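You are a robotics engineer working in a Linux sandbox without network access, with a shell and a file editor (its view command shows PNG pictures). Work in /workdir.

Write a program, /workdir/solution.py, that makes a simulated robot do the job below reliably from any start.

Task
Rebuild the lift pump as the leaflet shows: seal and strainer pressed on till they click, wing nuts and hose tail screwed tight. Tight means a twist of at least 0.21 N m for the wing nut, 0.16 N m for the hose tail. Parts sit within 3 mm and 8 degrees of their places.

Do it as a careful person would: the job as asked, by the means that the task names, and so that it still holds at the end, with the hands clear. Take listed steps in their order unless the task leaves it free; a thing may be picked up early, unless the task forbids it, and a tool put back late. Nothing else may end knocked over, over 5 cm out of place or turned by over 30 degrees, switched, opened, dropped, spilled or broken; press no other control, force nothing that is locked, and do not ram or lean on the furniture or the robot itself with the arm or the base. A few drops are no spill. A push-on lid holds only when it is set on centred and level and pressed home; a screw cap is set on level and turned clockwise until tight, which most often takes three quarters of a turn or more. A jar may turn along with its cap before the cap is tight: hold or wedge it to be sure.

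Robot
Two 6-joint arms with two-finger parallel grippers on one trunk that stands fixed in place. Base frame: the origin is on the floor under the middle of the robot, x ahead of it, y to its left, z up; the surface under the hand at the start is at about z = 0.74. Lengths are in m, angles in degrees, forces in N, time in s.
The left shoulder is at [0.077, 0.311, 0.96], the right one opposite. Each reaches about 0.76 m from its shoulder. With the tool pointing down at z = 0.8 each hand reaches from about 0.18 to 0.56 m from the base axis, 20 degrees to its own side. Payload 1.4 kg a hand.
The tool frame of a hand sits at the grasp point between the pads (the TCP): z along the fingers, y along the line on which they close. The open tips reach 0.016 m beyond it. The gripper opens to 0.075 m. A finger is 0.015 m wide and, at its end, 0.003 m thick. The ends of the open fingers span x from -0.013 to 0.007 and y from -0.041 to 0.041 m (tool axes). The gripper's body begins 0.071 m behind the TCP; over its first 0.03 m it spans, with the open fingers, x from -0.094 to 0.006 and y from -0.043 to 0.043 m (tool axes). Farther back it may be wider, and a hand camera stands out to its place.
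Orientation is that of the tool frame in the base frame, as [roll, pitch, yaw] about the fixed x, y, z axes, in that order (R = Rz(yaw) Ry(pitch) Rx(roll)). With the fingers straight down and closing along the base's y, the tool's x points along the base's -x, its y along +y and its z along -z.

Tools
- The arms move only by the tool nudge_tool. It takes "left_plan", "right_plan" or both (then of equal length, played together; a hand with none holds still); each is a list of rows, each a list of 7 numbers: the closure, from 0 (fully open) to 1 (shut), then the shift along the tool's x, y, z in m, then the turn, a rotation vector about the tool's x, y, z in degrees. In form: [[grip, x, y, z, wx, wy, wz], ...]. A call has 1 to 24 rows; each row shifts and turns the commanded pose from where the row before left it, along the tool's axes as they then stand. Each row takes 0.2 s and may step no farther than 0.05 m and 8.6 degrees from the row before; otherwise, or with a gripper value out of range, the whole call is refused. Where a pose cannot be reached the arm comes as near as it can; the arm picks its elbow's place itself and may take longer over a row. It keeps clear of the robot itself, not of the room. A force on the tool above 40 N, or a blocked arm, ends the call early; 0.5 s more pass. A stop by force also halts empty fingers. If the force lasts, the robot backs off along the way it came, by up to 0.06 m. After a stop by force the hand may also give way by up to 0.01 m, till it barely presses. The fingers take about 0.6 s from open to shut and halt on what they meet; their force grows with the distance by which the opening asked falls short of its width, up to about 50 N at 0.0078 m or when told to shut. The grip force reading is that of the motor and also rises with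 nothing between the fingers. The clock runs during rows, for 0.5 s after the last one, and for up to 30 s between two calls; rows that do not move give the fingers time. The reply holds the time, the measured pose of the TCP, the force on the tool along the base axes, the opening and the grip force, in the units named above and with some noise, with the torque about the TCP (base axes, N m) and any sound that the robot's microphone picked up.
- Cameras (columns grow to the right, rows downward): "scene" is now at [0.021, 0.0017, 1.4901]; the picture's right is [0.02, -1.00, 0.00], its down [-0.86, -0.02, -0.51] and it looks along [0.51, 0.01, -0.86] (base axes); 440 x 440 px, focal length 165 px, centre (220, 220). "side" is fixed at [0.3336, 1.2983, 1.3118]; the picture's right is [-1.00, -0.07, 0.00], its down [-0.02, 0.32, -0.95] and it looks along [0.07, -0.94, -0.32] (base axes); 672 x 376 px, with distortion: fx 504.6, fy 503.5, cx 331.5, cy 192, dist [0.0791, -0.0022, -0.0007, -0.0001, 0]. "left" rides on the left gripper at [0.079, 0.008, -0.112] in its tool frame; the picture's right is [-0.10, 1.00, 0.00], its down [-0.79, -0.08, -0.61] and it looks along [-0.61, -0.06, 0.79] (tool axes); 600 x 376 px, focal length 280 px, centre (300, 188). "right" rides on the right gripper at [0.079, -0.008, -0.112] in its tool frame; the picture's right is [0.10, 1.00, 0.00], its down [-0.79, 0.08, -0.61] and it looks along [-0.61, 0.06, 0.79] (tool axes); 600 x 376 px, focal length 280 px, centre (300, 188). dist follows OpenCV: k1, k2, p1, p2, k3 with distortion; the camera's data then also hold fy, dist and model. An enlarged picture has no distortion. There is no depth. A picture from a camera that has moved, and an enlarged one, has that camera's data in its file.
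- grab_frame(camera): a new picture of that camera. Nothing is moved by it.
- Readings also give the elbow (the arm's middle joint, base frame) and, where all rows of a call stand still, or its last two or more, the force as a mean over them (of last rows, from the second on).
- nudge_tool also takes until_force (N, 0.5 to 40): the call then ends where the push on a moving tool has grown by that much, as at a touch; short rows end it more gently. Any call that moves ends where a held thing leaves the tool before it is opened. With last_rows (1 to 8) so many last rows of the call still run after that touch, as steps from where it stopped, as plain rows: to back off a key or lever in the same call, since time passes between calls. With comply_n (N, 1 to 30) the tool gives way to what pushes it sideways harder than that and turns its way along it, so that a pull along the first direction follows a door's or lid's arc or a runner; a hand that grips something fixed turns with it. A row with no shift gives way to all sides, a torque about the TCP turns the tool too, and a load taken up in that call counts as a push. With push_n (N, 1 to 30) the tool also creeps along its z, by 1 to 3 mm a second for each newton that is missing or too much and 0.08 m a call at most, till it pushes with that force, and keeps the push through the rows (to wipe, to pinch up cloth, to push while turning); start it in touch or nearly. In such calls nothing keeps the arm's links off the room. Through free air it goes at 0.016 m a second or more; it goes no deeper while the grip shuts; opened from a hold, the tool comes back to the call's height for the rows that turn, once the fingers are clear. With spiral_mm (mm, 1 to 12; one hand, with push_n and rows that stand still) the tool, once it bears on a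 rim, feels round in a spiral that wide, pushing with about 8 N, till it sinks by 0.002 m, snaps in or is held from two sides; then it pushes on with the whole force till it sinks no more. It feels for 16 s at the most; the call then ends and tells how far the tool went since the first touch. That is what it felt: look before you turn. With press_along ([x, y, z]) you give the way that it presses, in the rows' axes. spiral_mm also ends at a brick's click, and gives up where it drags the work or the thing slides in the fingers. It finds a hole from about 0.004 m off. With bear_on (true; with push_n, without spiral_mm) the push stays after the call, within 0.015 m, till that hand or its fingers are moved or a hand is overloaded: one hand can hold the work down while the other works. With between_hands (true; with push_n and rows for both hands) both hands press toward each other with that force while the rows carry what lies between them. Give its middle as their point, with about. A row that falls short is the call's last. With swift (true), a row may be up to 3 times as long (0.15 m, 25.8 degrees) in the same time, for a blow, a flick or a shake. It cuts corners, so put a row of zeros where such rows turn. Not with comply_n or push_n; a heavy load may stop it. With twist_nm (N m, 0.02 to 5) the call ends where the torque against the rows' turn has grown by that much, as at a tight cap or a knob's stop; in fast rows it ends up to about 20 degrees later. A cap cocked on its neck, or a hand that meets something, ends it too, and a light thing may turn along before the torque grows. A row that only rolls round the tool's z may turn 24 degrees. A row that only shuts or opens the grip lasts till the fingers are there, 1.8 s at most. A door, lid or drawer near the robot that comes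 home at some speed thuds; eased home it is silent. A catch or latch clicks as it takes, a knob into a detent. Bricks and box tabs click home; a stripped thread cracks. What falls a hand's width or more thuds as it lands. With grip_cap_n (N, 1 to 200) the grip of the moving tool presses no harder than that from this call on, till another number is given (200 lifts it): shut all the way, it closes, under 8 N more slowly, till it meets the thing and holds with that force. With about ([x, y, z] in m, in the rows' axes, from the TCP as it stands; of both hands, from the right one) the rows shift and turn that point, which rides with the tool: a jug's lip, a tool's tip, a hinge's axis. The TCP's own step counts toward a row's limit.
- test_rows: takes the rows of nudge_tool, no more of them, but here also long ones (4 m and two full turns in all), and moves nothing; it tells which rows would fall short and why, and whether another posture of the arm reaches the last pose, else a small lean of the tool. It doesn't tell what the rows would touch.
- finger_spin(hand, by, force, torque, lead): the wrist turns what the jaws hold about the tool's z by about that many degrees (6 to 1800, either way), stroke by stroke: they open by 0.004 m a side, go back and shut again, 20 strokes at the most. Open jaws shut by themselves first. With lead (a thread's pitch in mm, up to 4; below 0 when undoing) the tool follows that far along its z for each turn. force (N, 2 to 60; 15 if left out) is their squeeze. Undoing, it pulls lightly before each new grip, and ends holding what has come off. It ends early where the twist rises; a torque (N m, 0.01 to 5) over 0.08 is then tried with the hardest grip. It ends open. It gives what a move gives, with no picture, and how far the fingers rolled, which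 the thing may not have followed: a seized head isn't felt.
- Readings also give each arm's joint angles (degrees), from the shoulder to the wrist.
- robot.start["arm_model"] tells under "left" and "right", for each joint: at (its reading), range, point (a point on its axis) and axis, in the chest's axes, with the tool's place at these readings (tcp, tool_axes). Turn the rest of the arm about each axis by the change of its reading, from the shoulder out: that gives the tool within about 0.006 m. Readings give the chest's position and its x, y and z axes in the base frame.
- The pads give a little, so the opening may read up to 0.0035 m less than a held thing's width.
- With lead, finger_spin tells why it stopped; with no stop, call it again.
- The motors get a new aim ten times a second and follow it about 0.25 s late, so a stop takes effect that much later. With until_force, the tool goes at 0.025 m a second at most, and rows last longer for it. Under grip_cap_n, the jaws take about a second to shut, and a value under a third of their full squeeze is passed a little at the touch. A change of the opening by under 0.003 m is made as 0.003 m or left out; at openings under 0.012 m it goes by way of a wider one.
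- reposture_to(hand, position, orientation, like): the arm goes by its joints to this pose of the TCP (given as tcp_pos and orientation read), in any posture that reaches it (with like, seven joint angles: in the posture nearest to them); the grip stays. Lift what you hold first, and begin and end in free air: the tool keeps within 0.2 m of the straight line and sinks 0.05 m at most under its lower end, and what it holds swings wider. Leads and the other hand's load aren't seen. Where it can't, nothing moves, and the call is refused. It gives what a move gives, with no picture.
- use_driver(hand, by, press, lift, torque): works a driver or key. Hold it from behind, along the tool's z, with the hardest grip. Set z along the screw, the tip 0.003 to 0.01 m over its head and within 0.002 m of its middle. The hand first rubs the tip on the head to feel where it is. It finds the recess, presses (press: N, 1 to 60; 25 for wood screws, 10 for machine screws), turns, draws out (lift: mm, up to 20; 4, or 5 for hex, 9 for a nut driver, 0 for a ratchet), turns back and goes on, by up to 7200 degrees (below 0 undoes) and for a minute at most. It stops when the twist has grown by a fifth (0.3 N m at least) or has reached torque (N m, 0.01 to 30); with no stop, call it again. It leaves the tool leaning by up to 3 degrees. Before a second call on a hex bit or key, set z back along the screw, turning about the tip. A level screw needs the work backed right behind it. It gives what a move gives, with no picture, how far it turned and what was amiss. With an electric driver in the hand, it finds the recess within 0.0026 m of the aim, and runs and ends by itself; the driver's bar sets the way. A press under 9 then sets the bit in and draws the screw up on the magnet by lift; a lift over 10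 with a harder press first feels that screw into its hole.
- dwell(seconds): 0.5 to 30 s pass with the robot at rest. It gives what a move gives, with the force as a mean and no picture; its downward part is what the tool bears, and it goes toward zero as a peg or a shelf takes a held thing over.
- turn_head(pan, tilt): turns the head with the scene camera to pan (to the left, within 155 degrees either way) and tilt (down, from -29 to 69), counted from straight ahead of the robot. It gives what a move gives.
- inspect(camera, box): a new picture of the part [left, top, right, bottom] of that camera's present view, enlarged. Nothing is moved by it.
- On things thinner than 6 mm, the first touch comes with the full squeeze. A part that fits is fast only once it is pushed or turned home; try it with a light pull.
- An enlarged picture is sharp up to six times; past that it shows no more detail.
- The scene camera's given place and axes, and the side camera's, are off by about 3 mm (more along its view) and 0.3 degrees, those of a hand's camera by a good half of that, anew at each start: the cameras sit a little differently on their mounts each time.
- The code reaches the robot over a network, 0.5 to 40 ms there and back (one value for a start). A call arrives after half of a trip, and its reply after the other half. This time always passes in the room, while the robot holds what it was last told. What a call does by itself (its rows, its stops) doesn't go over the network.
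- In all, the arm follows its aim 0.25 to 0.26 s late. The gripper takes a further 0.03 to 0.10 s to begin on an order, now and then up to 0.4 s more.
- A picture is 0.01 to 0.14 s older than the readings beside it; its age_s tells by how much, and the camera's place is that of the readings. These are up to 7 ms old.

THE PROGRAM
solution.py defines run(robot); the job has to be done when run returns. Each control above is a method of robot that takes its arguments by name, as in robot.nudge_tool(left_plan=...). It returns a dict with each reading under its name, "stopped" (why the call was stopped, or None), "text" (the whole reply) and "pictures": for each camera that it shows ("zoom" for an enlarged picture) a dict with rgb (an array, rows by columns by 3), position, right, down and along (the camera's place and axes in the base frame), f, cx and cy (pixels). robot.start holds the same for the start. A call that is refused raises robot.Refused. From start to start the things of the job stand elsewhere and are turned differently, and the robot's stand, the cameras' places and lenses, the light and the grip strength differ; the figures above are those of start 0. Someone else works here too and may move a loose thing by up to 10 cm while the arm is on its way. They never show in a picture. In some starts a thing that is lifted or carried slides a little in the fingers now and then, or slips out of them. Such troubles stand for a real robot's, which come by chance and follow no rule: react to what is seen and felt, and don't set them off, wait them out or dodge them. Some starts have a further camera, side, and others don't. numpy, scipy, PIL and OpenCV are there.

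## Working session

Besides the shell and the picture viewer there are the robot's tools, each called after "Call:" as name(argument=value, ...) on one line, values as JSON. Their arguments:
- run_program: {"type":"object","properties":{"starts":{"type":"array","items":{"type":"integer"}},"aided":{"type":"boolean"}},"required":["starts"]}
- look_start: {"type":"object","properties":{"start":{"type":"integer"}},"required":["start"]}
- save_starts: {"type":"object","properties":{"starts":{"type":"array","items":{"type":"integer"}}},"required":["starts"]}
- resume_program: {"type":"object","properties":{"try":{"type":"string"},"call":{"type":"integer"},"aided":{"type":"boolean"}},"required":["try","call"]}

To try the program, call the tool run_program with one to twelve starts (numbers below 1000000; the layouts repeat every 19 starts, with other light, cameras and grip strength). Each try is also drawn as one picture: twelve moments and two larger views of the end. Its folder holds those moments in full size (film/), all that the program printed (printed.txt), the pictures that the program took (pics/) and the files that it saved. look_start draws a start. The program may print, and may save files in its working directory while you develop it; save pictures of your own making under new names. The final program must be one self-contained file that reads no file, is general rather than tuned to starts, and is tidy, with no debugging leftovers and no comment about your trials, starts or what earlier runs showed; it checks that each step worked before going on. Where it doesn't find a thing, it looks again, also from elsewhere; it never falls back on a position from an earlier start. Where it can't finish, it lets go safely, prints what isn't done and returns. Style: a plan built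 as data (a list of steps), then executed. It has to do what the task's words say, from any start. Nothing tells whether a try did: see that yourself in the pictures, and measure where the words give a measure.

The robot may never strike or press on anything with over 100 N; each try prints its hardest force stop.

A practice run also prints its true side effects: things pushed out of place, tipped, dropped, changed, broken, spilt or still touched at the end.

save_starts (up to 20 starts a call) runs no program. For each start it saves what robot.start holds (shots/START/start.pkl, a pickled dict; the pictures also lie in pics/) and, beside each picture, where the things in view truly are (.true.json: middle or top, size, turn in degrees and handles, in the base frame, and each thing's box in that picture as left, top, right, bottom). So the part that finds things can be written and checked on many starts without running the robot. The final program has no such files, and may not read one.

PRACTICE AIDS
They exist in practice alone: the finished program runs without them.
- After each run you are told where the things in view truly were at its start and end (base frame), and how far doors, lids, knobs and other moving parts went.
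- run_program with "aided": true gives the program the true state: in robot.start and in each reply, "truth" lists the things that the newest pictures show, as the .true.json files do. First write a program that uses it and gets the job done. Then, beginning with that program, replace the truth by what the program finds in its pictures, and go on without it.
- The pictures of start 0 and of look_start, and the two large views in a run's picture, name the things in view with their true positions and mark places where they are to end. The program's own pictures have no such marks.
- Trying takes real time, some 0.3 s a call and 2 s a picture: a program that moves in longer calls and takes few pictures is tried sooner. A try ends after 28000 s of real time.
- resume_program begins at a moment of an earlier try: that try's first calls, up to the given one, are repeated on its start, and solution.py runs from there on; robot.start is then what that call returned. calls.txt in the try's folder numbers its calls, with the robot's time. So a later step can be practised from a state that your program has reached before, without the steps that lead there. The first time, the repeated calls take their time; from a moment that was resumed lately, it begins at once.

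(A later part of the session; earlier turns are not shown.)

```bash
cd /workdir; cat dev/job.py
```

```text
# ---------------------------------------------------------------- the plan

# Heights of the part's foot over the board: where it first meets the pump (entry), below which it is surely on
# (caught), where the hand lets go (release) and where it ends (seat). push: the force with which it is borne down
# while still held; press: the fingertips' opening to press it home with; click: it has to click; twist: the least
# torque at which it is tight; over: the parts that it shuts in, which are looked at once more before it goes on.
Step = collections.namedtuple('Step', 'part place entry caught release seat push press click twist over',
                              defaults=(0, 0, False, 0, ()))

PLAN = [
    Step(SEAL, (0, 0), 79, 76, 61, 56.4, press=12, click=True),
    Step(IMPELLER, (0, 0), 79, 76.5, 66, 64.7, push=27, press=9),
    Step(GASKET, (0, 0), STUD_TOP, 81, 69, 66.2),
    Step(COVER, (0, 0), STUD_TOP, 81, 71, 70, over=(IMPELLER, GASKET)),
    Step(NUT, polar(STUD_CIRCLE, STUDS[0])[:2], STUD_TOP, 84.8, 83.5, 76.5, twist=0.21, over=(COVER,)),
    Step(NUT, polar(STUD_CIRCLE, STUDS[1])[:2], STUD_TOP, 84.8, 83.5, 76.5, twist=0.21),
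    Step(NUT, polar(STUD_CIRCLE, STUDS[2])[:2], STUD_TOP, 84.8, 83.5, 76.5, twist=0.21),
    Step(STRAINER, (0, 0), 93.5, 90.5, 85.5, 83.5, press=8, click=True),
    Step(POPPET, OUTLET, 84.1, 80, 66, 60),
    Step(TAIL, OUTLET, 98, 83.4, 82, 76.4, twist=0.16, over=(POPPET,)),
]

TRIES = 12
TURNING_OPENING = 42


# ---------------------------------------------------------------- moving and looking

class Crew:
    """Both arms and the cameras at the bench."""

    def __init__(self, robot):
        self.robot, self.arms = robot, [Arm(robot, hand) for hand in ('left', 'right')]
        self.bench = self.scene_fix = self.scene_eye = None
        self.todo, self.begun, self.runners_up = list(PLAN), False, []

    def balls(self, arm):
        balls = hand_balls(round(arm.opening))
        if arm.held:
            points = apply(arm.held.T, arm.held.part.points[::5])
            balls = np.vstack([balls, np.c_[points, np.zeros(len(points))]])
        return balls

    def parking(self, arm):
        side = np.sign(arm.chain.base[1, 3])
        return tool_pose((290, side * 370, 985), side * 17, 15)

    def is_parked(self, arm):
        return norm(gap(arm.tool(), self.parking(arm))) < 30

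    def park(self, *arms):
        for arm in arms:
            if not self.is_parked(arm):
                self.swing(arm, self.parking(arm))

    def swing(self, arm, T):
        """Take the hand to T through free air; the turret arrives slowly, for it has play."""
        arm.regain()
        goal = arm.joints(T)
        short = np.eye(6)[0] * np.clip(goal[0] - arm.q[0], -1, 1)
        way = self.bench.route(arm, goal - short, self.balls(arm)) if self.bench else [goal - short]
        arm.follow([*way, goal - short, goal - short / 2, goal])

    def travel(self, arm, T):
        self.park(*[other for other in self.arms if other is not arm])
        try:
            self.swing(arm, T)
        except Trouble:
            self.bench.mishaps.append(T)
            raise

    def rise(self, arm, opening=None):
        """Go straight up, letting go first if an opening is given."""
        if opening:
            arm.held = None
            arm.grip(opening)
        arm.regain()
        above = shifted(arm.tool(), (HOVER - 5) * EZ)
        if arm.held and self.bench.from_stand(apply(above @ arm.held.T, arm.held.part.points)).min() < 12:
            above = shifted(above, 15 * EX)
        if arm.chain.leeway(arm.rough_joints(above)) > 0:
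            arm.glide(above)
        else:
            arm.follow([arm.q - 5 * np.eye(6)[1]])

    def occluders(self, arm):
        """What may hide things from the arm's camera."""
        tool = arm.tool()
        others = [(hand_shape(arm.opening), tool), *self.bench.scenery()]
        return others + ([(arm.held.part.shape, tool @ arm.held.T)] if arm.held else [])

    def sight_kit(self, arm, wide=False):
        """Correct the arm's idea of its place by a look at the pump, and if wide at the whole board."""
        pump = apply(self.bench.board, 45 * EZ)
        pictures = [arm.look()] if wide else []
        if not wide or pictures[0].contains(pump, 30):
            pictures.append(arm.look(pump, 75))
        return arm.learn(pictures, KIT, self.bench.board, arm.camera, self.occluders(arm))

    def viewpoint(self, arm, point, yaw, tilt, distance):
        """The tool pose from which the camera sees point just beyond the fingertips."""
        camera = tool_pose((0, 0, 0), yaw, tilt) @ arm.lens
        return tool_pose(point - distance * camera[:3, :3] @ unit(np.array([0, -0.33, 1])) - camera[:3, 3], yaw, tilt)

    def calibrate(self, arm):
        """Learn where the arm's camera and fingers truly are, from the fingers and the pump as it sees them."""
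        target = apply(self.bench.board, 50 * EZ)
        ahead = bearing(target - arm.chain.base[:3, 3])
        side, good = np.sign(arm.chain.base[1, 3]), 0
        for turn, tilt, distance in [(0, 15, 270), (-50, 30, 240), (0, 45, 260), (55, 15, 230), (-85, -5, 240),
                                     (20, 30, 250), (-25, 20, 250)]:
            views = [self.viewpoint(arm, target, ahead + side * turn * (1 - tame), tilt + (45 - tilt) * lean, distance)
                     for tame in (0, 0.3, 0.6) for lean in (0, 0.25, 0.5, 0.75)]
            views = [T for T in views if arm.chain.leeway(arm.rough_joints(T)) > 2 and self.bench.clearance(arm, self.balls(arm), T) > 20]
            if not views:
                continue
            self.travel(arm, max(views, key=lambda T: min(arm.rough_joints(T)[2], TURNING_ELBOWS[0] + 4)))
            if not good:
                arm.learn([arm.look(apply(arm.tool(), (0, 0, 2)), 36)], open_fingers(), np.eye(4), arm.mount)
            good += self.sight_kit(arm, wide=True)
            if good == 4:
                break
        if good < 3:
            raise Trouble('the %s camera does not find the pump' % arm.hand)
        arm.wood = wood_colour(arm.look(), self.bench.board, self.occluders(arm))

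    def go_and_see(self, points):
        """Bring a hand's camera to where it has a clear view of the points; that arm, or None."""
        bench, point, points = self.bench, points.mean(0), points[::len(points) // 40 + 1]
        views = [(arm, self.viewpoint(arm, point, bearing(point - arm.chain.base[:3, 3]) + turn, tilt, 215 + back), back)
                 for arm in self.arms for turn in range(-120, 121, 20) for tilt in range(-20, 61, 10) for back in (0, 35, 70)]
        costs = np.array([bench.effort(arm, T) + tool_tilt(T) / 15 + self.is_parked(arm) + back / 12 for arm, T, back in views])
        least, best = np.inf, None
        for k, in cheapest(costs, len(costs)):
            if costs[k] > least:
                break
            arm, T, _ = views[k]
            hidden = bench.unseen(points, (T @ arm.lens)[:3, 3]).mean()
            cost = costs[k] + 15 * hidden + 60 * hidden ** 3
            if cost < least and bench.clearance(arm, hand_balls(FULL_OPENING), T) > 15:
                least, best = cost, (arm, T)
        if best:
            arm, T = best
            if arm.opening < FULL_OPENING - 20:
                arm.grip(FULL_OPENING)
            self.travel(arm, T)
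            return arm

    def survey(self):
        """Find the kit, the clutter and the parts that are still loose with the scene camera."""
        self.park(*self.arms)
        picture, bench = overview(self.robot), self.bench
        if bench:
            picture.at = self.scene_fix @ picture.at
        others = [(thing.part.shape, thing.T) for thing in bench.built] if bench else []
        seen = find_board(picture, others)
        board = pose((*seen[:2, 3], BOARD_TOP)) @ spin(bearing(seen[:3, 0]))
        if not bench:
            bench, self.scene_fix = Bench(board), board @ inv(seen)
            picture.at = self.scene_fix @ picture.at
        elif norm(gap(bench.board, board) * (1, 1, 0, 0, 0, 4)) > 2.5:
            bench.move_board(board)
        leaflet = find_leaflet(picture, bench.board)
        if leaflet is None and bench.leaflet is None:
            raise Trouble('the leaflet is not to be seen')
        bench.leaflet = bench.leaflet if leaflet is None else leaflet
        bench.stand = fit([picture], STAND, np.eye(4), np.eye(4), spread((8, 0.1, 0.1), 0.01), (), (24, 12, 6, 3)).T
        picture.wood = wood_colour(picture, bench.board)
        bench.map_table(picture)
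        others = [(PUMP, bench.board), *bench.scenery()]
        self.bench, self.scene_eye, bench.loose, self.runners_up = bench, picture.at[:3, 3], [], []
        for part in PARTS:
            count = sum(step.part is part for step in self.todo)
            if count:
                pixels = blobs(bench, picture, part, others)[:count + 2]
                found = [Thing(part, sighting.T) for sighting in spot(bench, picture, part, others, pixels)]
                bench.loose += found[:count]
                self.runners_up += found[count:]
                others += [(part.shape, thing.T) for thing in found[:count]]

    def sight(self, arm, thing, reach, anyhow=False):
        """Find a loose thing anew within reach of its place: lying much as it did, or else anyhow."""
        bench, part = self.bench, thing.part
        picture, others = arm.look(thing.middle, part.radius + reach), self.occluders(arm) + [(PUMP, bench.board)]
        found = [identify(bench, picture, part, [thing.T], min(reach, 10), others)]
        if anyhow:
            pixels = sorted(blobs(bench, picture, part, others)[:3], key=lambda uv: norm(uv - picture.project(thing.middle)))
            found += spot(bench, picture, part, others, pixels[:1])
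        colourless = part is NUT or thing.height > 50
        found[0].sure |= colourless and found[0].share > 0.3
        best = max(found, key=lambda sighting: sighting.score)
        if anyhow and not best.sure and best.overlap > 0.4:
            guesses = [turned(sighting.T, apply(sighting.T, part.middle), polar(lean, a))
                       for sighting in found for lean in (12, 24, 36) for a in range(0, 360, 30)]
            best = identify(bench, picture, part, guesses, 10, others, leaning=True)
        if best.sure:
            thing.T = read_marks(picture, part, best.T) if anyhow else best.T
        return best.sure

    def sight_held(self, arm, slack, least):
        """Measure how the held part sits between the fingers; whether at least that share of its edges is seen.

        slack scales how far it has likely slid.
        """
        held = arm.held
        if arm.opening < 3:
            raise Trouble('the %s is not in the hand' % held.part.name)
        picture = arm.look(apply(arm.tool(), held.middle), held.part.radius + 8).but(at=arm.mount())
        spot, lever = held.grasp.spot, np.eye(6)
        lever[:3, 3:] = np.radians(np.cross(np.eye(3), held.T[:3, 3] - spot)).T

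        def measure(slack):
            doubt = spread((slack, 0.5, slack), (2, 3 * slack, 2)) + spread(0, (0, 0, 3 * slack), held.T[:3, :3])
            swings = np.arange(-2, 3) * 3 * slack if held.part.period > 15 else [0]
            guesses = [turned(held.T, spot, held.T[:3, 2] * a + EY * b) for a in swings for b in np.arange(-1, 2) * 4 * slack]
            return trace(picture, held.part, guesses, 2 * slack, lever @ doubt @ lever.T, [(hand_shape(arm.opening), np.eye(4))])

        result = measure(slack)
        if result.share < 0.3 and (slid := measure(4)).share > 0.3:
            result = slid
        if result.share > least:
            held.T = result.T
        return result.share > least

    def sweep(self):
        """Pictures of the whole table by the hands' cameras, with the arm; first of what the scene camera cannot see."""
        bench = self.bench
        P = bench.MAP[4::2, ::2].reshape(-1, 3)
        P = P[bench.on_table(P) & (bench.from_clutter(P) > 0) & (P[:, 0] < 720)]
        P[:, 2] = bench.ground(P) + 5
        P = P[~LEAFLET.hides(P, self.scene_eye, bench.leaflet) & (bench.gaps(P) > 4)]
        patch = norm(P[:, None] - grid(range(185, 700, 120), range(-420, 421, 140), [TABLE_TOP]).reshape(-1, 3)).argmin(1)
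        urge = bench.unseen(P, self.scene_eye) * np.exp(-(P[:, 1] / 400) ** 2) + 0.02
        for _ in range(36):
            group = patch == np.bincount(patch, urge).argmax()
            if urge[group].sum() < 0.3:
                return
            group &= urge > urge[group].max() / 3
            urge[group] /= 4
            try:
                arm = self.go_and_see(P[group])
            except Trouble:
                continue
            if arm:
                picture = arm.look(P[group].mean(0), 110)
                near = picture.contains(P, 25) & (norm(P - picture.at[:3, 3]) < 340)
                urge[near & ~picture.hidden(P, self.occluders(arm) + [(PUMP, bench.board)])] = 0
                yield arm, picture

    def candidates(self, part):
        """Things that may be the part: those known, those in a new overview, then what a hand's camera turns up.

        That camera goes over the table, and at last over the pump.
        """
        bench = self.bench
        yield from [thing for thing in bench.loose if thing.part is part][:1]
        self.survey()
        yield from [thing for thing in bench.loose + self.runners_up if thing.part is part]
        for arm, picture in self.sweep():
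            others = self.occluders(arm) + [(PUMP, bench.board)] + [(thing.part.shape, thing.T) for thing in bench.loose]
            for sighting in spot(bench, picture, part, others, blobs(bench, picture, part, others)[:2]):
                if sighting.merit > 0.6:
                    yield Thing(part, sighting.T)
        top = bench.board @ pose(78 * EZ)
        if arm := self.go_and_see(Thing(COVER, top).crown):
            self.sight_kit(arm)
            picture, hand = arm.look(top[:3, 3], part.radius + 50), self.occluders(arm)[:1]
            yield from [Thing(part, result.T) for result in perches(bench, picture, part, top[:3, 3], hand)[:1]]

    def locate(self, part):
        """A loose part of that kind, seen from close by; one that has often foiled the hand only if there is no other."""
        bench, found = self.bench, None
        for thing in self.candidates(part):
            bench.loose = [other for other in bench.loose if other is not thing]
            arm = self.go_and_see(thing.crown)
            if not arm:
                continue
            self.sight_kit(arm, wide=True)
            if not self.sight(arm, thing, 28, anyhow=True):
                bench.mishaps.append(arm.tool())
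                continue
            found = thing
            bench.loose.append(thing)
            if sum(norm(bad[:3, 3] - thing.middle) < 30 for bad in bench.mishaps) < 4:
                break
        if not found:
            raise Trouble('no %s is to be found' % part.name)
        bench.loose = [found] + [other for other in bench.loose if norm(other.middle - found.middle) > 12]
< truncated lines 291-369 >
...part.spins
        T = seat @ spins @ inv(held.T)
        if like is not None:
            return T[turn_between(T, like).argmin()]
        opening = release_opening(held.grasp)
        if step.twist:
            low, high, _ = free_turn(self.bench, arm, seat, inv(held.T), opening)
            return seat @ spin(high - 5) @ inv(held.T) if high - low > 50 else None
        for k in cheapest(self.bench.effort(arm, T)):
            if self.bench.clearance(arm, hand_balls(opening), T[k]) > -1:
                return T[k]

    def feel_in(self, arm, T):
        """Lower the tool past T, stirring it if it is held up on a rim; whether it got there."""
        arm.lower(arm.tool()[2, 3] - T[2, 3] + 3.5)
        for radius in (4, 6, 8):
            over = arm.tool()[2, 3] - T[2, 3]
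            if over < 0:
                break
            ring = [arm.pressing(arm.joints(shifted(T, polar(radius, a, over))), 2.5) for a in range(0, 451, 45)]
            arm.run([*ring, arm.joints(shifted(T, -5 * EZ))])
        return arm.tool()[2, 3] < T[2, 3]

    def bear_down(self, arm, most, done):
        """Push straight down, ever harder, till done() or up to the force most."""
        with contextlib.suppress(Stopped):
            for force in range(most % 5 + 5, most + 1, 5):
                arm.run([arm.pressing(arm.q, force)], 0.4)
                if done():
                    break
        arm.relax()

    def check_under(self, arm, step):
        """Look whether the parts that the step shuts in are still home; the step of one that is not is to be done again."""
        for earlier in [earlier for earlier in PLAN if earlier.part in step.over]:
            self.bench.built = [thing for thing in self.bench.built if thing.part is not earlier.part]
            self.todo.insert(0, earlier)
            self.tick_off(self.find_on_seat(arm, earlier))

    def put_on(self, arm, step):
        """Put the held part on its place and let go; False if it is held so that it cannot go there."""
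        def at(height):
            return shifted(T, (height - step.release) * EZ)

        for _ in range(4):
            T = self.fitting_pose(arm, step)
            if T is None:
                return False
            self.travel(arm, at(step.entry + (38 if step.over else 22)))
            self.begun = True
            self.check_under(arm, step)
            for height in (step.entry + 9, step.entry + 3):
                self.sight_kit(arm)
                if not self.sight_held(arm, 1, 0.2):
                    raise Trouble('the %s sits oddly in the hand' % step.part.name)
                T = self.fitting_pose(arm, step, like=T)
                (arm.glide if height > step.entry + 5 else arm.settle)(at(height))
            if self.feel_in(arm, at(step.caught)) and (not step.twist or self.start_thread(arm, step, T)):
                break
            self.rise(arm)
        else:
            raise Trouble('the %s does not go on' % step.part.name)
        if step.push:
            self.bear_down(arm, step.push, lambda: arm.tool()[2, 3] < at(step.seat - 3)[2, 3])
        elif not step.twist:
            arm.lower(arm.tool(arm.aim)[2, 3] - T[2, 3] + 3)
        self.rise(arm, release_opening(arm.held.grasp))
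        return True

    def start_thread(self, arm, step, T):
        """Turn the held part on as far as the wrist goes, bearing on it lightly; whether it then stands a light pull."""
        seat = self.seat(step, step.release)
        low = free_turn(self.bench, arm, seat, inv(seat) @ T, release_opening(arm.held.grasp))[0]
        sweep = (-low) % 360
        path = [arm.joints(turned(T, seat[:3, 3], -a * EZ)) for a in np.linspace(0, sweep, int(sweep / 12) + 2)[1:]]
        arm.run(arm.ahead([arm.pressing(q, 2.5) for q in path]), 2)
        level = arm.tool()[2, 3]
        arm.run([arm.pressing(arm.q, -5)], 0.4)
        lift = arm.tool()[2, 3] - level
        arm.relax()
        return lift < 5

    def find_on_seat(self, arm, step):
        """The step's part as the arm's camera sees it on its place, home or not, even cocked; None if it is not there."""
        part, heights = step.part, np.linspace(step.seat, step.caught, int((step.caught - step.seat) / 6) + 2)
        self.sight_kit(arm)
        picture = arm.look(apply(self.seat(step, heights.mean()), part.middle), part.radius + 14)
        guesses = [self.seat(step, z) @ spin(a) for z in heights for a in (range(0, 180, 10) if part is NUT else [0])]
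        others = self.occluders(arm) + [(PUMP, self.bench.board)]
        result = trace(picture, part, guesses, 4, spread((0.4, 0.4, 4), (2, 2, 8)), others)
        if result.share < 0.28 and not step.twist:
            guesses = [turned(T, self.seat(step, step.entry)[:3, 3], polar(10, a)) for T in guesses for a in range(0, 360, 45)]
            cocked = trace(picture, part, guesses, 4, spread((1, 1, 4), (5, 5, 8)), others)
            result = cocked if cocked.share > result.share + 0.1 else result
        off = gap(self.seat(step), result.T)
        if result.share > 0.22 and norm(off[:2]) < 3.5 and off[2] > -1.8 and angle_between(result.T[:3, 2], EZ) < 20:
            return Thing(part, result.T)

    def is_home(self, step, thing):
        return thing.height < step.seat + 2.2 and angle_between(thing.T[:3, 2], EZ) < 7

    def tick_off(self, thing):
        """Count the next step as done, if the thing seen on its place is home."""
        step = self.todo[0]
        if not thing or not self.is_home(step, thing):
            raise Trouble('the %s is not home' % step.part.name)
        self.bench.built.append(thing)
        del self.todo[0]

    def has_clicked(self):
        return any(sound in arm.heard for arm in self.arms for sound in ('snap', 'click'))

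    def press(self, step, thing, most):
        """Press the part home with two fingertips, till it clicks or with the force most."""
        bench, top = self.bench, apply(self.seat(step), 2 * step.part.middle)
        ways = [(arm, tool_pose(top, bearing(top - arm.chain.base[:3, 3]) + turn, tilt) @ pose((-5.5, 0, -16)))
                for arm in self.arms for turn in range(-60, 61, 15) for tilt in range(15, 46, 5)]
        costs = np.array([bench.effort(arm, T) + self.is_parked(arm) for arm, T in ways])
        ways = [ways[k] for k, in cheapest(costs, 60)]
        free = [(arm, T) for arm, T in ways if bench.clearance(arm, hand_balls(step.press), T) > 1]
        if not free:
            raise Trouble('there is no room to press the %s' % step.part.name)
        (arm, T), touch = free[0], thing.height - step.seat
        clear = max(touch, step.entry + BOARD_TOP - top[2])
        self.travel(arm, shifted(T, (clear + 20) * EZ))
        arm.grip(step.press)
        self.sight_kit(arm)
        arm.settle(shifted(T, (clear + 3) * EZ))
        if not self.feel_in(arm, shifted(T, max(touch + 2, clear - 3) * EZ)):
            raise Trouble('the fingertips do not reach the %s' % step.part.name)
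        arm.lower(arm.tool(arm.aim)[2, 3] - T[2, 3] - touch + 5)
        self.bear_down(arm, most, lambda: step.click and self.has_clicked())
        self.rise(arm)
        arm.grip(FULL_OPENING - 15)
        return arm

    def way_to_turn(self, step):
        """The best arm to turn the step's part, the tool's pose on that part, and the yaws between which it turns."""
        seat, ways = self.seat(step), []
        for arm, tilt in itertools.product(self.arms, range(10, 61, 5)):
            steep = max(tilt - 35, 0)
            hold = tool_pose((9 + steep / 5) * EZ, 0, tilt) @ pose((1.5 - min(tilt, 45) / 8, 0, steep / 8 - 13))
            low, high, elbow = free_turn(self.bench, arm, shifted(seat, 1.5 * EZ), hold, TURNING_OPENING)
            stroke = min(high - low, 215)
            worth = 0.4 * stroke + 60 * ((stroke + 6) // 90) + 2 * elbow - abs(tilt - 17) - 15 * self.is_parked(arm)
            if stroke > 58:
                ways.append((worth - 12 * self.bench.bad_luck(seat @ spin(high) @ hold), arm, hold, low, high))
        if not ways:
            raise Trouble('there is no room to turn the %s' % step.part.name)
        return max(ways, key=lambda way: way[0])[1:]

    def screw(self, step, thing):
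        """Turn the part, looking at it before each stroke, till it has proved tight in two different grips."""
        seat, (arm, hold, low, high) = self.seat(step), self.way_to_turn(step)

        def tool(yaw, lift=0.0):
            return shifted(seat, (rest + lift) * EZ) @ spin(yaw) @ hold

        def arc(start, end, lift=0.0):
            return [arm.joints(tool(yaw, lift)) for yaw in np.linspace(start, end, int(abs(end - start) / 20) + 2)[1:]]

        rest = least = thing.height - step.seat
        arm.grip(TURNING_OPENING)
        self.travel(arm, tool(high, 30))
        self.bench.mishaps.append(tool(high))
        self.sight_kit(arm)
        arm.glide(tool(high, 3))
        idle, firm, end = 0, 0, low
        while idle < 1300:
            thing = self.find_on_seat(arm, step)
            if not thing:
                raise Trouble('the %s is not on its thread' % step.part.name)
            rest, start = thing.height - step.seat, high
            gently = rest < 3 or firm
            if step.part is NUT:
                square = high - (high - bearing((inv(seat) @ thing.T)[:3, 0]) + 12) % 90 + 12
                start = min(high, square if gently and square > low + 35 else square + 12)
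            if firm and start < end + 45 and start > low + 120:
                start -= 90
            idle, least = (0, rest) if rest < least - 0.5 else (idle + max(start - low, 90), least)
            grip = [*arc(high, start), arm.joints(tool(start)), 0]
            turn = [arm.pressing(q, 2.5 if rest > step.release - step.seat - 1.5 else 0.5) for q in arc(start, low)]
            try:
                arm.run(arm.ahead(grip if gently else grip + turn), 3, squeeze=HARD if gently else 30)
                twist = self.tighten(arm, step, turn, firm) if gently else 0
            except Stopped:
                if arm.opening > 3:
                    raise
                twist = 0
                arm.let_go(TURNING_OPENING)
            firm = firm + (twist > step.twist + 0.05) if twist > step.twist - 0.05 else 0
            if firm == 2:
                self.bench.mishaps.pop()
                self.rise(arm)
                return arm
            end = low + (bearing((inv(seat) @ arm.tool() @ inv(hold))[:3, 0]) - low + 30) % 360 - 30
            arm.follow([arm.q, TURNING_OPENING, arm.joints(tool(end, 3)), *arc(end, high, 3)], 3)
        raise Trouble('the %s does not screw down' % step.part.name)

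    def tighten(self, arm, step, turn, firm):
        """Turn till the twist rises, unless the part was firm before, then in small steps till it is tight; the twist."""
        width, most = arm.opening, 0
        if not firm:
            with contextlib.suppress(Stopped):
                arm.run(arm.ahead(turn), 2, twist_nm=0.15)
                return 0
        T, axis = arm.tool(), self.seat(step)[:3, 3]
        with contextlib.suppress(Stopped):
            for angle in np.arange(3, min(turn_between(T, arm.tool(turn[-1])) + 8, 30 if firm else 50), 3.5):
                if most > step.twist + 0.13 or abs(arm.opening - width) > 1.5:
                    break
                arm.run([arm.joints(turned(T, axis, -angle * EZ))])
                most = max(most, arm.wringing())
        arm.let_go(TURNING_OPENING)
        return most

    def bring(self, step):
        """Fetch the step's part, turning it upright on the way if need be, and put it on its place; the arm that did."""
        for _ in range(7):
            thing = self.locate(step.part)
            move = self.reach_for(thing)
            if self.take(thing, move) and move.direct and self.put_on(move.arm, step):
                return move.arm
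            self.set_down(move.arm)
        raise Trouble('the %s does not come into a good grip' % step.part.name)

    def carry_out(self, step):
        """One step of the plan, or what is left of it."""
        part, thing = step.part, None
        if self.begun:
            arm = self.go_and_see(Thing(part, self.seat(step, step.caught)).crown)
            thing = arm and self.find_on_seat(arm, step)
        if thing and not (step.press or step.twist or self.is_home(step, thing)):
            self.bench.loose.insert(0, thing)
            thing = None
        if not thing:
            for arm in self.arms:
                arm.heard = ''
            arm = self.bring(step)
            thing = self.find_on_seat(arm, step)
        if thing and step.twist:
            thing = self.find_on_seat(self.screw(step, thing), step)
        for most in (27, 31, 34) if step.press else ():
            if thing and (thing.height > step.seat + 1.5 or step.click and not self.has_clicked()):
                thing = self.find_on_seat(self.press(step, thing, most), step)
        self.tick_off(thing)
        self.begun = False

    def advance(self, left):
        """Carry out steps till no more than so many are left."""
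        while len(self.todo) > left:
            self.carry_out(self.todo[0])

    def get_ready(self, again):
        """Find everything and calibrate both arms; again means with the head turned otherwise."""
        self.bench = None
        self.robot.turn_head(pan=(0, 6, -6)[again % 3], tilt=(60, 55, 65)[again % 3])
        self.survey()
        for arm in self.arms:
            self.calibrate(arm)

    def recover(self):
        """Free both hands, whatever they were at, and park them."""
        for arm in self.arms:
            if self.is_parked(arm) and not arm.held:
                continue
            arm.relax()
            if not arm.held or arm.opening < 3:
                arm.held = None
                arm.grip(min(max(arm.opening + 12, 30), FULL_OPENING))
            if self.bench and self.bench.clearance(arm, self.balls(arm), arm.tool()) < 15:
                self.rise(arm)
            if arm.held:
                self.set_down(arm)
            self.park(arm)

    def persist(self, action):
        """Try an action, which is told how often it has failed, till it succeeds; whether it did."""
        for failures in range(TRIES):
            try:
                if failures:
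                    self.recover()
                action(failures)
                return True
            except Exception as trouble:
                print('Trouble:', trouble)
        return False

    def work(self):
        going = self.persist(self.get_ready)
        for left in reversed(range(len(PLAN))):
            going = going and self.persist(lambda failures: self.advance(left))
        self.persist(lambda failures: self.recover())
        if self.todo:
            print('Not done:', ', '.join(step.part.name for step in self.todo))
        else:
            print('The pump is rebuilt.')


def run(robot):
    Job(robot).work()
```

```bash
cd /workdir; sed -n 288,372p dev/job.py; cat dev/find.py
```

```text
        if not found:
            raise Trouble('no %s is to be found' % part.name)
        bench.loose = [found] + [other for other in bench.loose if norm(other.middle - found.middle) > 12]
        return found


# ---------------------------------------------------------------- the assembly

class Job(Crew):
    def seat(self, step, height=None):
        return self.bench.board @ pose((*step.place, height or step.seat))

    def errand(self, part):
        """What the planner needs to know of the part's next step."""
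        step = next(step for step in self.todo if step.part is part)
        return self.bench, self.arms, self.seat(step, step.release), bool(step.twist)

    def reach_for(self, thing):
        """Bring an open hand over the thing, ready for the Move that is returned."""
        move = next_move(*self.errand(thing.part), thing)
        for _ in range(4):
            if not move:
                self.bench.mishaps += [thing.T] * 2
                raise Trouble('the %s cannot be got at' % thing.part.name)
            move.arm.grip(move.opening)
            self.travel(move.arm, shifted(move.start, HOVER * EZ))
            if self.bench.unseen(thing.crown, move.arm.camera()[:3, 3]).mean() > 0.5:
                self.sight_kit(move.arm, wide=True)
            elif not (self.sight(move.arm, thing, 8) or self.sight(move.arm, thing, 20, anyhow=True)):
                self.bench.mishaps.append(move.start)
                raise Trouble('the %s is not where it was' % thing.part.name)
            old, move = move, next_move(*self.errand(thing.part), thing, near=move)
            if move and move.arm is old.arm and norm(gap(old.start, move.start)) < 20:
                if abs(move.opening - old.opening) > 2:
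                    move.arm.grip(move.opening)
                return move
        raise Trouble('the place of the %s stays in doubt' % thing.part.name)

    def take(self, thing, move):
        """Grip the thing from the hover above it and lift it; whether it is seen to sit well in the hand.

        One that is only to be set down better is taken gently, with the fingertips on the ground if that is near.
        """
        arm, grasp, planned = move.arm, move.grasp, thing.middle
        self.bench.mishaps.append(move.start)
        start = shifted(move.start, (0 if move.direct else 3) * EZ)
        arm.glide(shifted(start, 22 * EZ))
        arm.glide(start, step=8)
        self.sight(arm, thing, 4)
        start = shifted(start, np.clip(thing.middle - planned, -4, 4))
        if norm(gap(arm.tool(), start)[:3]) > 1.5:
            arm.glide(start)
        if not move.direct:
            arm.lower(arm.tool()[2, 3] - start[2, 3] + 5)
        arm.grip(0, HARD if move.direct else 18)
        if arm.opening < 3:
            raise Trouble('the fingers missed the %s' % thing.part.name)
        T = inv(grasp.T) if -6 < arm.opening - grasp.width < 4 else thing.part.pinched(inv(grasp.T), arm.opening)
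        arm.held = Thing(thing.part, inv(grasp.T) if T is None else T, grasp)
        self.bench.loose.remove(thing)
        self.rise(arm)
        if not self.sight_held(arm, 2, 0.3) or T is None:
            return False
        self.bench.mishaps.pop()
        return True

    def set_down(self, arm):
        """Put what the arm holds on a free spot."""
        held = arm.held
        T = set_down_pose(self.bench, arm, functools.partial(choose, *self.errand(held.part), tries=200))
        self.travel(arm, shifted(T, 25 * EZ))
        self.sight_kit(arm, wide=True)
        arm.glide(T, step=6)
        arm.lower(2)
        arm.relax()
        self.bench.loose.insert(0, Thing(held.part, held.part.settled(T @ held.T)))
        self.rise(arm, min(held.grasp.width + 16, FULL_OPENING))

    def fitting_pose(self, arm, step, like=None):
        """The tool pose at which the held part is on its place, to be let go: one near like, or the best; or None."""
        held, seat = arm.held, self.seat(step, step.release)
        spins = np.array([spin(a) for a in range(0, 360, 2)]) if step.twist or held.part.period == 15 else held.part.spins
        T = seat @ spins @ inv(held.T)
        if like is not None:
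            return T[turn_between(T, like).argmin()]


# ---------------------------------------------------------------- finding things

def overview(robot):
    """The scene camera's view of the table, put together from enlarged pieces."""
    wide = robot.grab_frame(camera='scene')['pictures']['scene']
    at, size, side, zoom = camera_pose(wide), np.array(wide['rgb'].shape[1::-1]), 88, 5
    corners = Picture(wide, at).project(grid((190, 800), (-480, 480), [TABLE_TOP]).reshape(-1, 3))
    low, high = np.clip([corners.min(0), corners.max(0)], 0, size).astype(int)
    count = np.minimum(np.ceil((high - low) / side).astype(int), size // side)
    left, top = np.minimum(low, size - side * count).tolist()

    def piece(u, v):
        rgb = robot.inspect(camera='scene', box=[u, v, u + side, v + side])['pictures']['zoom']['rgb']
        exposure = wide['rgb'][v:v + side, u:u + side].mean((0, 1)) / (rgb.mean((0, 1)) + 0.01)
        return cv2.resize(rgb, (zoom * side, zoom * side)) * exposure

    rgb = np.vstack([np.hstack([piece(left + side * i, top + side * j) for i in range(count[0])]) for j in range(count[1])])
    return Picture(dict(rgb=rgb, f=zoom * wide['f'], cx=zoom * (wide['cx'] - left), cy=zoom * (wide['cy'] - top)), at)


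def find_board(picture, others):
    """The kit's pose in the overview."""
    guesses = [pose((x, 0, BOARD_TOP)) @ spin(a) for x in (340, 440, 540) for a in (-12, -6, 0, 6, 12)]
    fits = []
    for _, T, guess in search(picture.shrunk(4), KIT, guesses, 36)[:3]:
        T = pose(picture.on_level(picture.project(T[:3, 3]), BOARD_TOP), guess[:3, :3])
        fits.append(fit([picture], KIT, T, T, spread((20, 20, 5), (0.5, 0.5, 5)), others, (24, 16, 10, 6, 4, 3)))
    best = max(fits, key=lambda result: result.share, default=None)
    if best is None or best.share < 0.4:
        raise Trouble('the kit is not to be seen')
    return best.T


def find_leaflet(picture, board):
    """The pose of the leaflet, which stands behind the kit; or None."""
    guesses = [pose((board[0, 3] + 175, y, TABLE_TOP)) @ spin(a) for y in (-90, 0, 90) for a in range(-15, 16, 3)]
    fits, others = [], [(KIT, board)]
    for _, T, guess in search(picture.shrunk(4), LEAFLET, guesses, 18, others)[:8]:
        T = pose(picture.on_level(picture.project(T[:3, 3]), TABLE_TOP), guess[:3, :3])
        fits.append(fit([picture], LEAFLET, T, T, spread((20, 20, 0.5), (0.2, 0.2, 5)), others, (24, 16, 10, 6, 4)))
    fits = [result for result in fits if result.share > 0.45 and BOARD.distance((inv(board) @ result.T)[None, :3, 3]) > 18]
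    return max(fits, key=lambda result: result.share).T if fits else None


def wood_colour(picture, board, others=()):
    X = apply(board, grid(range(-115, 116, 10), range(-280, 281, 10), [0]).reshape(-1, 3))
    X = X[picture.contains(X) & ~picture.hidden(X, [(PUMP, board), *others])]
    return np.median(picture.sample(picture.project(X)[None])[0], 0)


def likeness(bench, picture, part, others):
    """How much each pixel has the part's colour and not the ground's; nothing where other things are known to be."""
    tint, shade = picture.tint(picture.smooth), np.log((picture.smooth[..., 1] + 4) / (picture.wood[1] + 4))
    ground = 3.3
    for end in (np.array([0.27, -0.22]), bench.table_tint):
        along = np.clip(tint @ end / (end @ end), 0, 1.1)
        ground = np.minimum(ground, norm(tint - along[..., None] * end) / 0.045)
    like = 0.5 + 0.5 * np.tanh((ground ** 2 - norm((tint - part.tint) / part.tint_spread) ** 2) / 4)
    like *= np.clip(0.5 + 4 * np.minimum(shade - part.shades[0], part.shades[1] - shade), 0, 1)
    v, u = np.nonzero(like > 0.05)
    X = picture.on_level(np.c_[u, v], TABLE_TOP)
    known = np.zeros(like.shape, np.uint8)
    known[v, u] = ~bench.on_table(X - 10 * EX) | picture.hidden(X, others) | (bench.from_clutter(X) < 3)
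    return np.where(cv2.dilate(known, np.ones((3, 3))), 0, like).astype(np.float32)


def touch_down(bench, part, T, eye):
    """T slid along the line of sight till the part just touches what it lies on."""
    slides = np.arange(-12, 12.1, 0.75)[:, None] * unit(apply(T, part.middle) - eye)
    P = apply(T, part.points[::2]) + slides[:, None]
    gaps = bench.gaps(P.reshape(-1, 3), things=bench.built).reshape(len(slides), -1).min(1)
    return shifted(T, slides[(np.abs(gaps) + 0.1 * norm(slides)).argmin()])


def rest_turns(part):
    """The turns that a part may have on level ground, each with its roll."""
    return [(rot(EZ * yaw) @ rot(EX * tilt) @ rot(EZ * roll), roll)
            for tilt, roll, _ in part.rests for yaw in range(0, 360 if tilt % 180 else part.period, 15)]


def ways_to_lie(bench, picture, part, pixel):
    """Poses that a part may have whose middle shows at the pixel."""
    def lying(R, level):
        T = shifted(part.standing(R), level * EZ)
        middle = apply(T, part.middle)
        return shifted(T, picture.on_level(pixel, middle[2]) - middle)

    rests, middle = rest_turns(part), picture.on_level(pixel, TABLE_TOP + 15)
    disc = np.array([polar(r, a) for r in np.arange(part.radius + 3, 0, -3) for a in range(0, 360, 10)])
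    heights = bench.ground(middle + disc)
    poses = [lying(R, level) for level in np.unique(heights) for R, _ in rests]
    if np.ptp(heights) > 5:
        edge = np.cross(unit((heights > heights.min()) @ disc + 1e-6 * EX), EZ)
        poses += [lying(rot(edge * lean) @ R, heights.min())
                  for lean in range(15, int(1500 / part.radius), 15) for R, roll in rests if not roll]
    return poses


def read_marks(picture, part, T):
    """Of the poses that show the same outline as T, the one that the impeller's flat or the strainer's slots bear out."""
    def brightness(at, P):
        return np.log(picture.sample(picture.project(apply(at, P))[None])[0].sum(1) + 12)

    if part is IMPELLER:
        flat = grid((-1, 0, 1), [-3.5], [15]).reshape(-1, 3)
        return max((T @ spin(a) for a in range(0, 360, 60)), key=lambda at: brightness(at, flat).sum())
    if part is STRAINER and abs(T[2, 2]) > 0.7:
        flip = turned(np.eye(4), part.middle, 180 * EX)
        T = T if T[2, 2] > 0 else T @ flip
        ring = np.abs(np.fft.rfft(brightness(T, [polar(10, a, 22) for a in range(0, 360, 5)])))
        return T if ring[12] > 3 * np.median(ring[8:17]) + 0.3 else T @ flip
    return T


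class Sighting:
    """A pose of a part, with how well its edges (share) and its colour (overlap) bear it out."""

    def __init__(self, T, share=0.0, overlap=0.0, score=-1.0):
        self.T, self.share, self.overlap, self.score = T, share, overlap, score
        self.merit = share + overlap
        self.sure = share > 0.2 and share + self.merit > 0.87


def identify(bench, picture, part, guesses, reach, others, leaning=False):
    """The best Sighting of a part within reach (mm) of the guessed poses; leaning lets it lean on flat ground too."""
    best, middle = Sighting(guesses[0]), apply(guesses[0], part.middle)
    if not picture.contains(middle):
        return best
    picture, scale = picture.cut(middle, 1.3 * part.radius + reach), picture.scale(middle)
    small = picture.shrunk(int(np.clip(round(part.radius * scale / 16), 1, 6)))
    like = likeness(bench, small, part, others)
    paint, others = (1.35 * like - 0.35) / 300, [*others, (BOARD, bench.board)]
    reaches = [int(np.clip(r * scale, 3, 14)) for r in (2.5, 1.8, 1.2, 0.7, 0.5)]

    def covered(T):
        uv, inside = small.silhouette(part, T)
        return uv[inside]

    def oddness(T):
        """What speaks against a pose: that the part leans, hovers or is sunk into the kit."""
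        ground = bench.gaps(apply(T, part.points[::3]), things=bench.built).min()
        return min(0.15, part.leans(T[2, :3]).min() / 120) + np.clip(0.06 * (abs(ground) - 2.5), 0, 0.2)

    found, eye = [], picture.at[:3, 3]
    for score, T, guess in search(small, part.shape, guesses, reach * small.scale(middle), others, paint, covered)[:60]:
        ray, start = apply(T, part.middle) - eye, apply(guess, part.middle) - eye
        level = ray * (1, 1, 100)
        T = shifted(guess, ray * (level @ start) / (level @ ray) - start)
        found.append((oddness(T) - score, T))
    for _, T in sorted(found, key=lambda match: match[0])[:8]:
        lean = 1 if abs(T[2, 2]) > 0.99 else 4
        if leaning or not bench.is_flat(apply(T, part.middle), part.radius + 3):
            T = fit([picture], part.shape, T, T, spread((10, 10, 4), (15, 15, 30)), others, reaches[:4]).T
            T, lean = touch_down(bench, part, T, eye), 5
        doubt = spread((10, 10, 0.8), (lean, lean, 30)) + spread(0, (0, 0, 8), T[:3, :3])
        result = fit([picture], part.shape, T, T, doubt, others, reaches)
        uv, inside = small.silhouette(part, result.T)
        values = ndimage.map_coordinates(like, uv[:, ::-1].T, order=1)
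        shown = ~small.hidden(small.on_level(uv, apply(result.T, part.middle)[2]), others)
        shown &= bench.from_clutter(small.on_level(uv, TABLE_TOP)) > 3
        if (shown & inside).sum() <= 0.3 * inside.sum() or values[shown & ~inside].sum() > 0.5 * (shown & ~inside).sum():
            continue
        inside &= shown
        overlap = values[inside].sum() / (inside.sum() + values[~inside].sum() + 5)
        score = (1.35 * values[inside] - 0.35).sum() / 300 + result.worth - oddness(result.T)
        if score > best.score:
            best = Sighting(result.T, result.share, overlap, score)
    return best


def blobs(bench, picture, part, others):
    """Pixels at which much of a part's colour is gathered, the strongest first."""
    scale = picture.scale(picture.on_level(picture.size / 2, BOARD_TOP))
    small = picture.shrunk(max(1, int(scale * 2.5)))
    radius = part.radius * scale * small.f / picture.f
    mass = cv2.GaussianBlur(likeness(bench, small, part, others), (0, 0), 0.55 * radius, borderType=cv2.BORDER_CONSTANT)
    v, u = np.nonzero((mass == ndimage.maximum_filter(mass, int(1.5 * radius))) & (mass > 0.06))
    return (np.c_[u, v][np.argsort(-mass[v, u])] - small.c) * picture.f / small.f + picture.c


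def spot(bench, picture, part, others, pixels):
    """Sightings of a kind of part, lying in any way, at the pixels; the surest first."""
    def seen_as(kind, pixel):
        return identify(bench, picture, kind, ways_to_lie(bench, picture, kind, pixel), 0.5 * kind.radius, others)

    found = []
    for pixel in pixels:
        sighting = seen_as(part, pixel)
        if sighting.merit > 0.4 and (part not in LOOKALIKES or seen_as(LOOKALIKES[part], pixel).merit < sighting.merit + 0.05):
            found.append(sighting)
    return sorted(found, key=lambda sighting: -sighting.merit)


def perches(bench, picture, part, top, others):
    """Fits, by the edges alone, of a part that lies anyhow on the pump, round the point top; the best first."""
    small = picture.shrunk(int(np.clip(round(part.radius * picture.scale(top) / 20), 1, 4)))
    taken, scale = np.zeros(small.size[::-1]), small.scale(top)
    for thing in bench.built:
        if thing.part is part:
            cv2.circle(taken, small.project(thing.middle).astype(int).tolist(), int(0.6 * part.radius * scale), -1, -1)
    leans = [np.eye(3)] + [rot(polar(lean, a)) for lean in (14, 28) for a in range(0, 360, 60)]
    guesses = [pose(top) @ part.standing(lean @ R) for R, roll in rest_turns(part) if not roll for lean in leans]
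    found = search(small, part.shape, guesses, 50 * scale, others, taken, lambda T: small.project(apply(T, part.middle[None])))
    fits = [fit([picture], part.shape, T, T, spread(10, 15), others, (16, 12, 8, 5, 3, 3)) for _, T, _ in found[:20]]
    return sorted([result for result in fits if result.share > 0.3], key=lambda result: -result.worth)


def trace(picture, part, guesses, reach, doubt, others):
    """The best Fit of a part's edges alone, within reach (mm) of the guessed poses."""
    middle = apply(guesses[0], part.middle)
    small = picture.shrunk(int(np.clip(picture.scale(middle) / 2.5, 1, 4)))
    found = search(small, part.shape, guesses, reach * small.scale(middle), others)[:3]
    fits = [fit([picture], part.shape, T, guess, doubt, others) for _, T, guess in found]
    return max(fits, key=lambda result: result.worth, default=Fit(guesses[0]))
```

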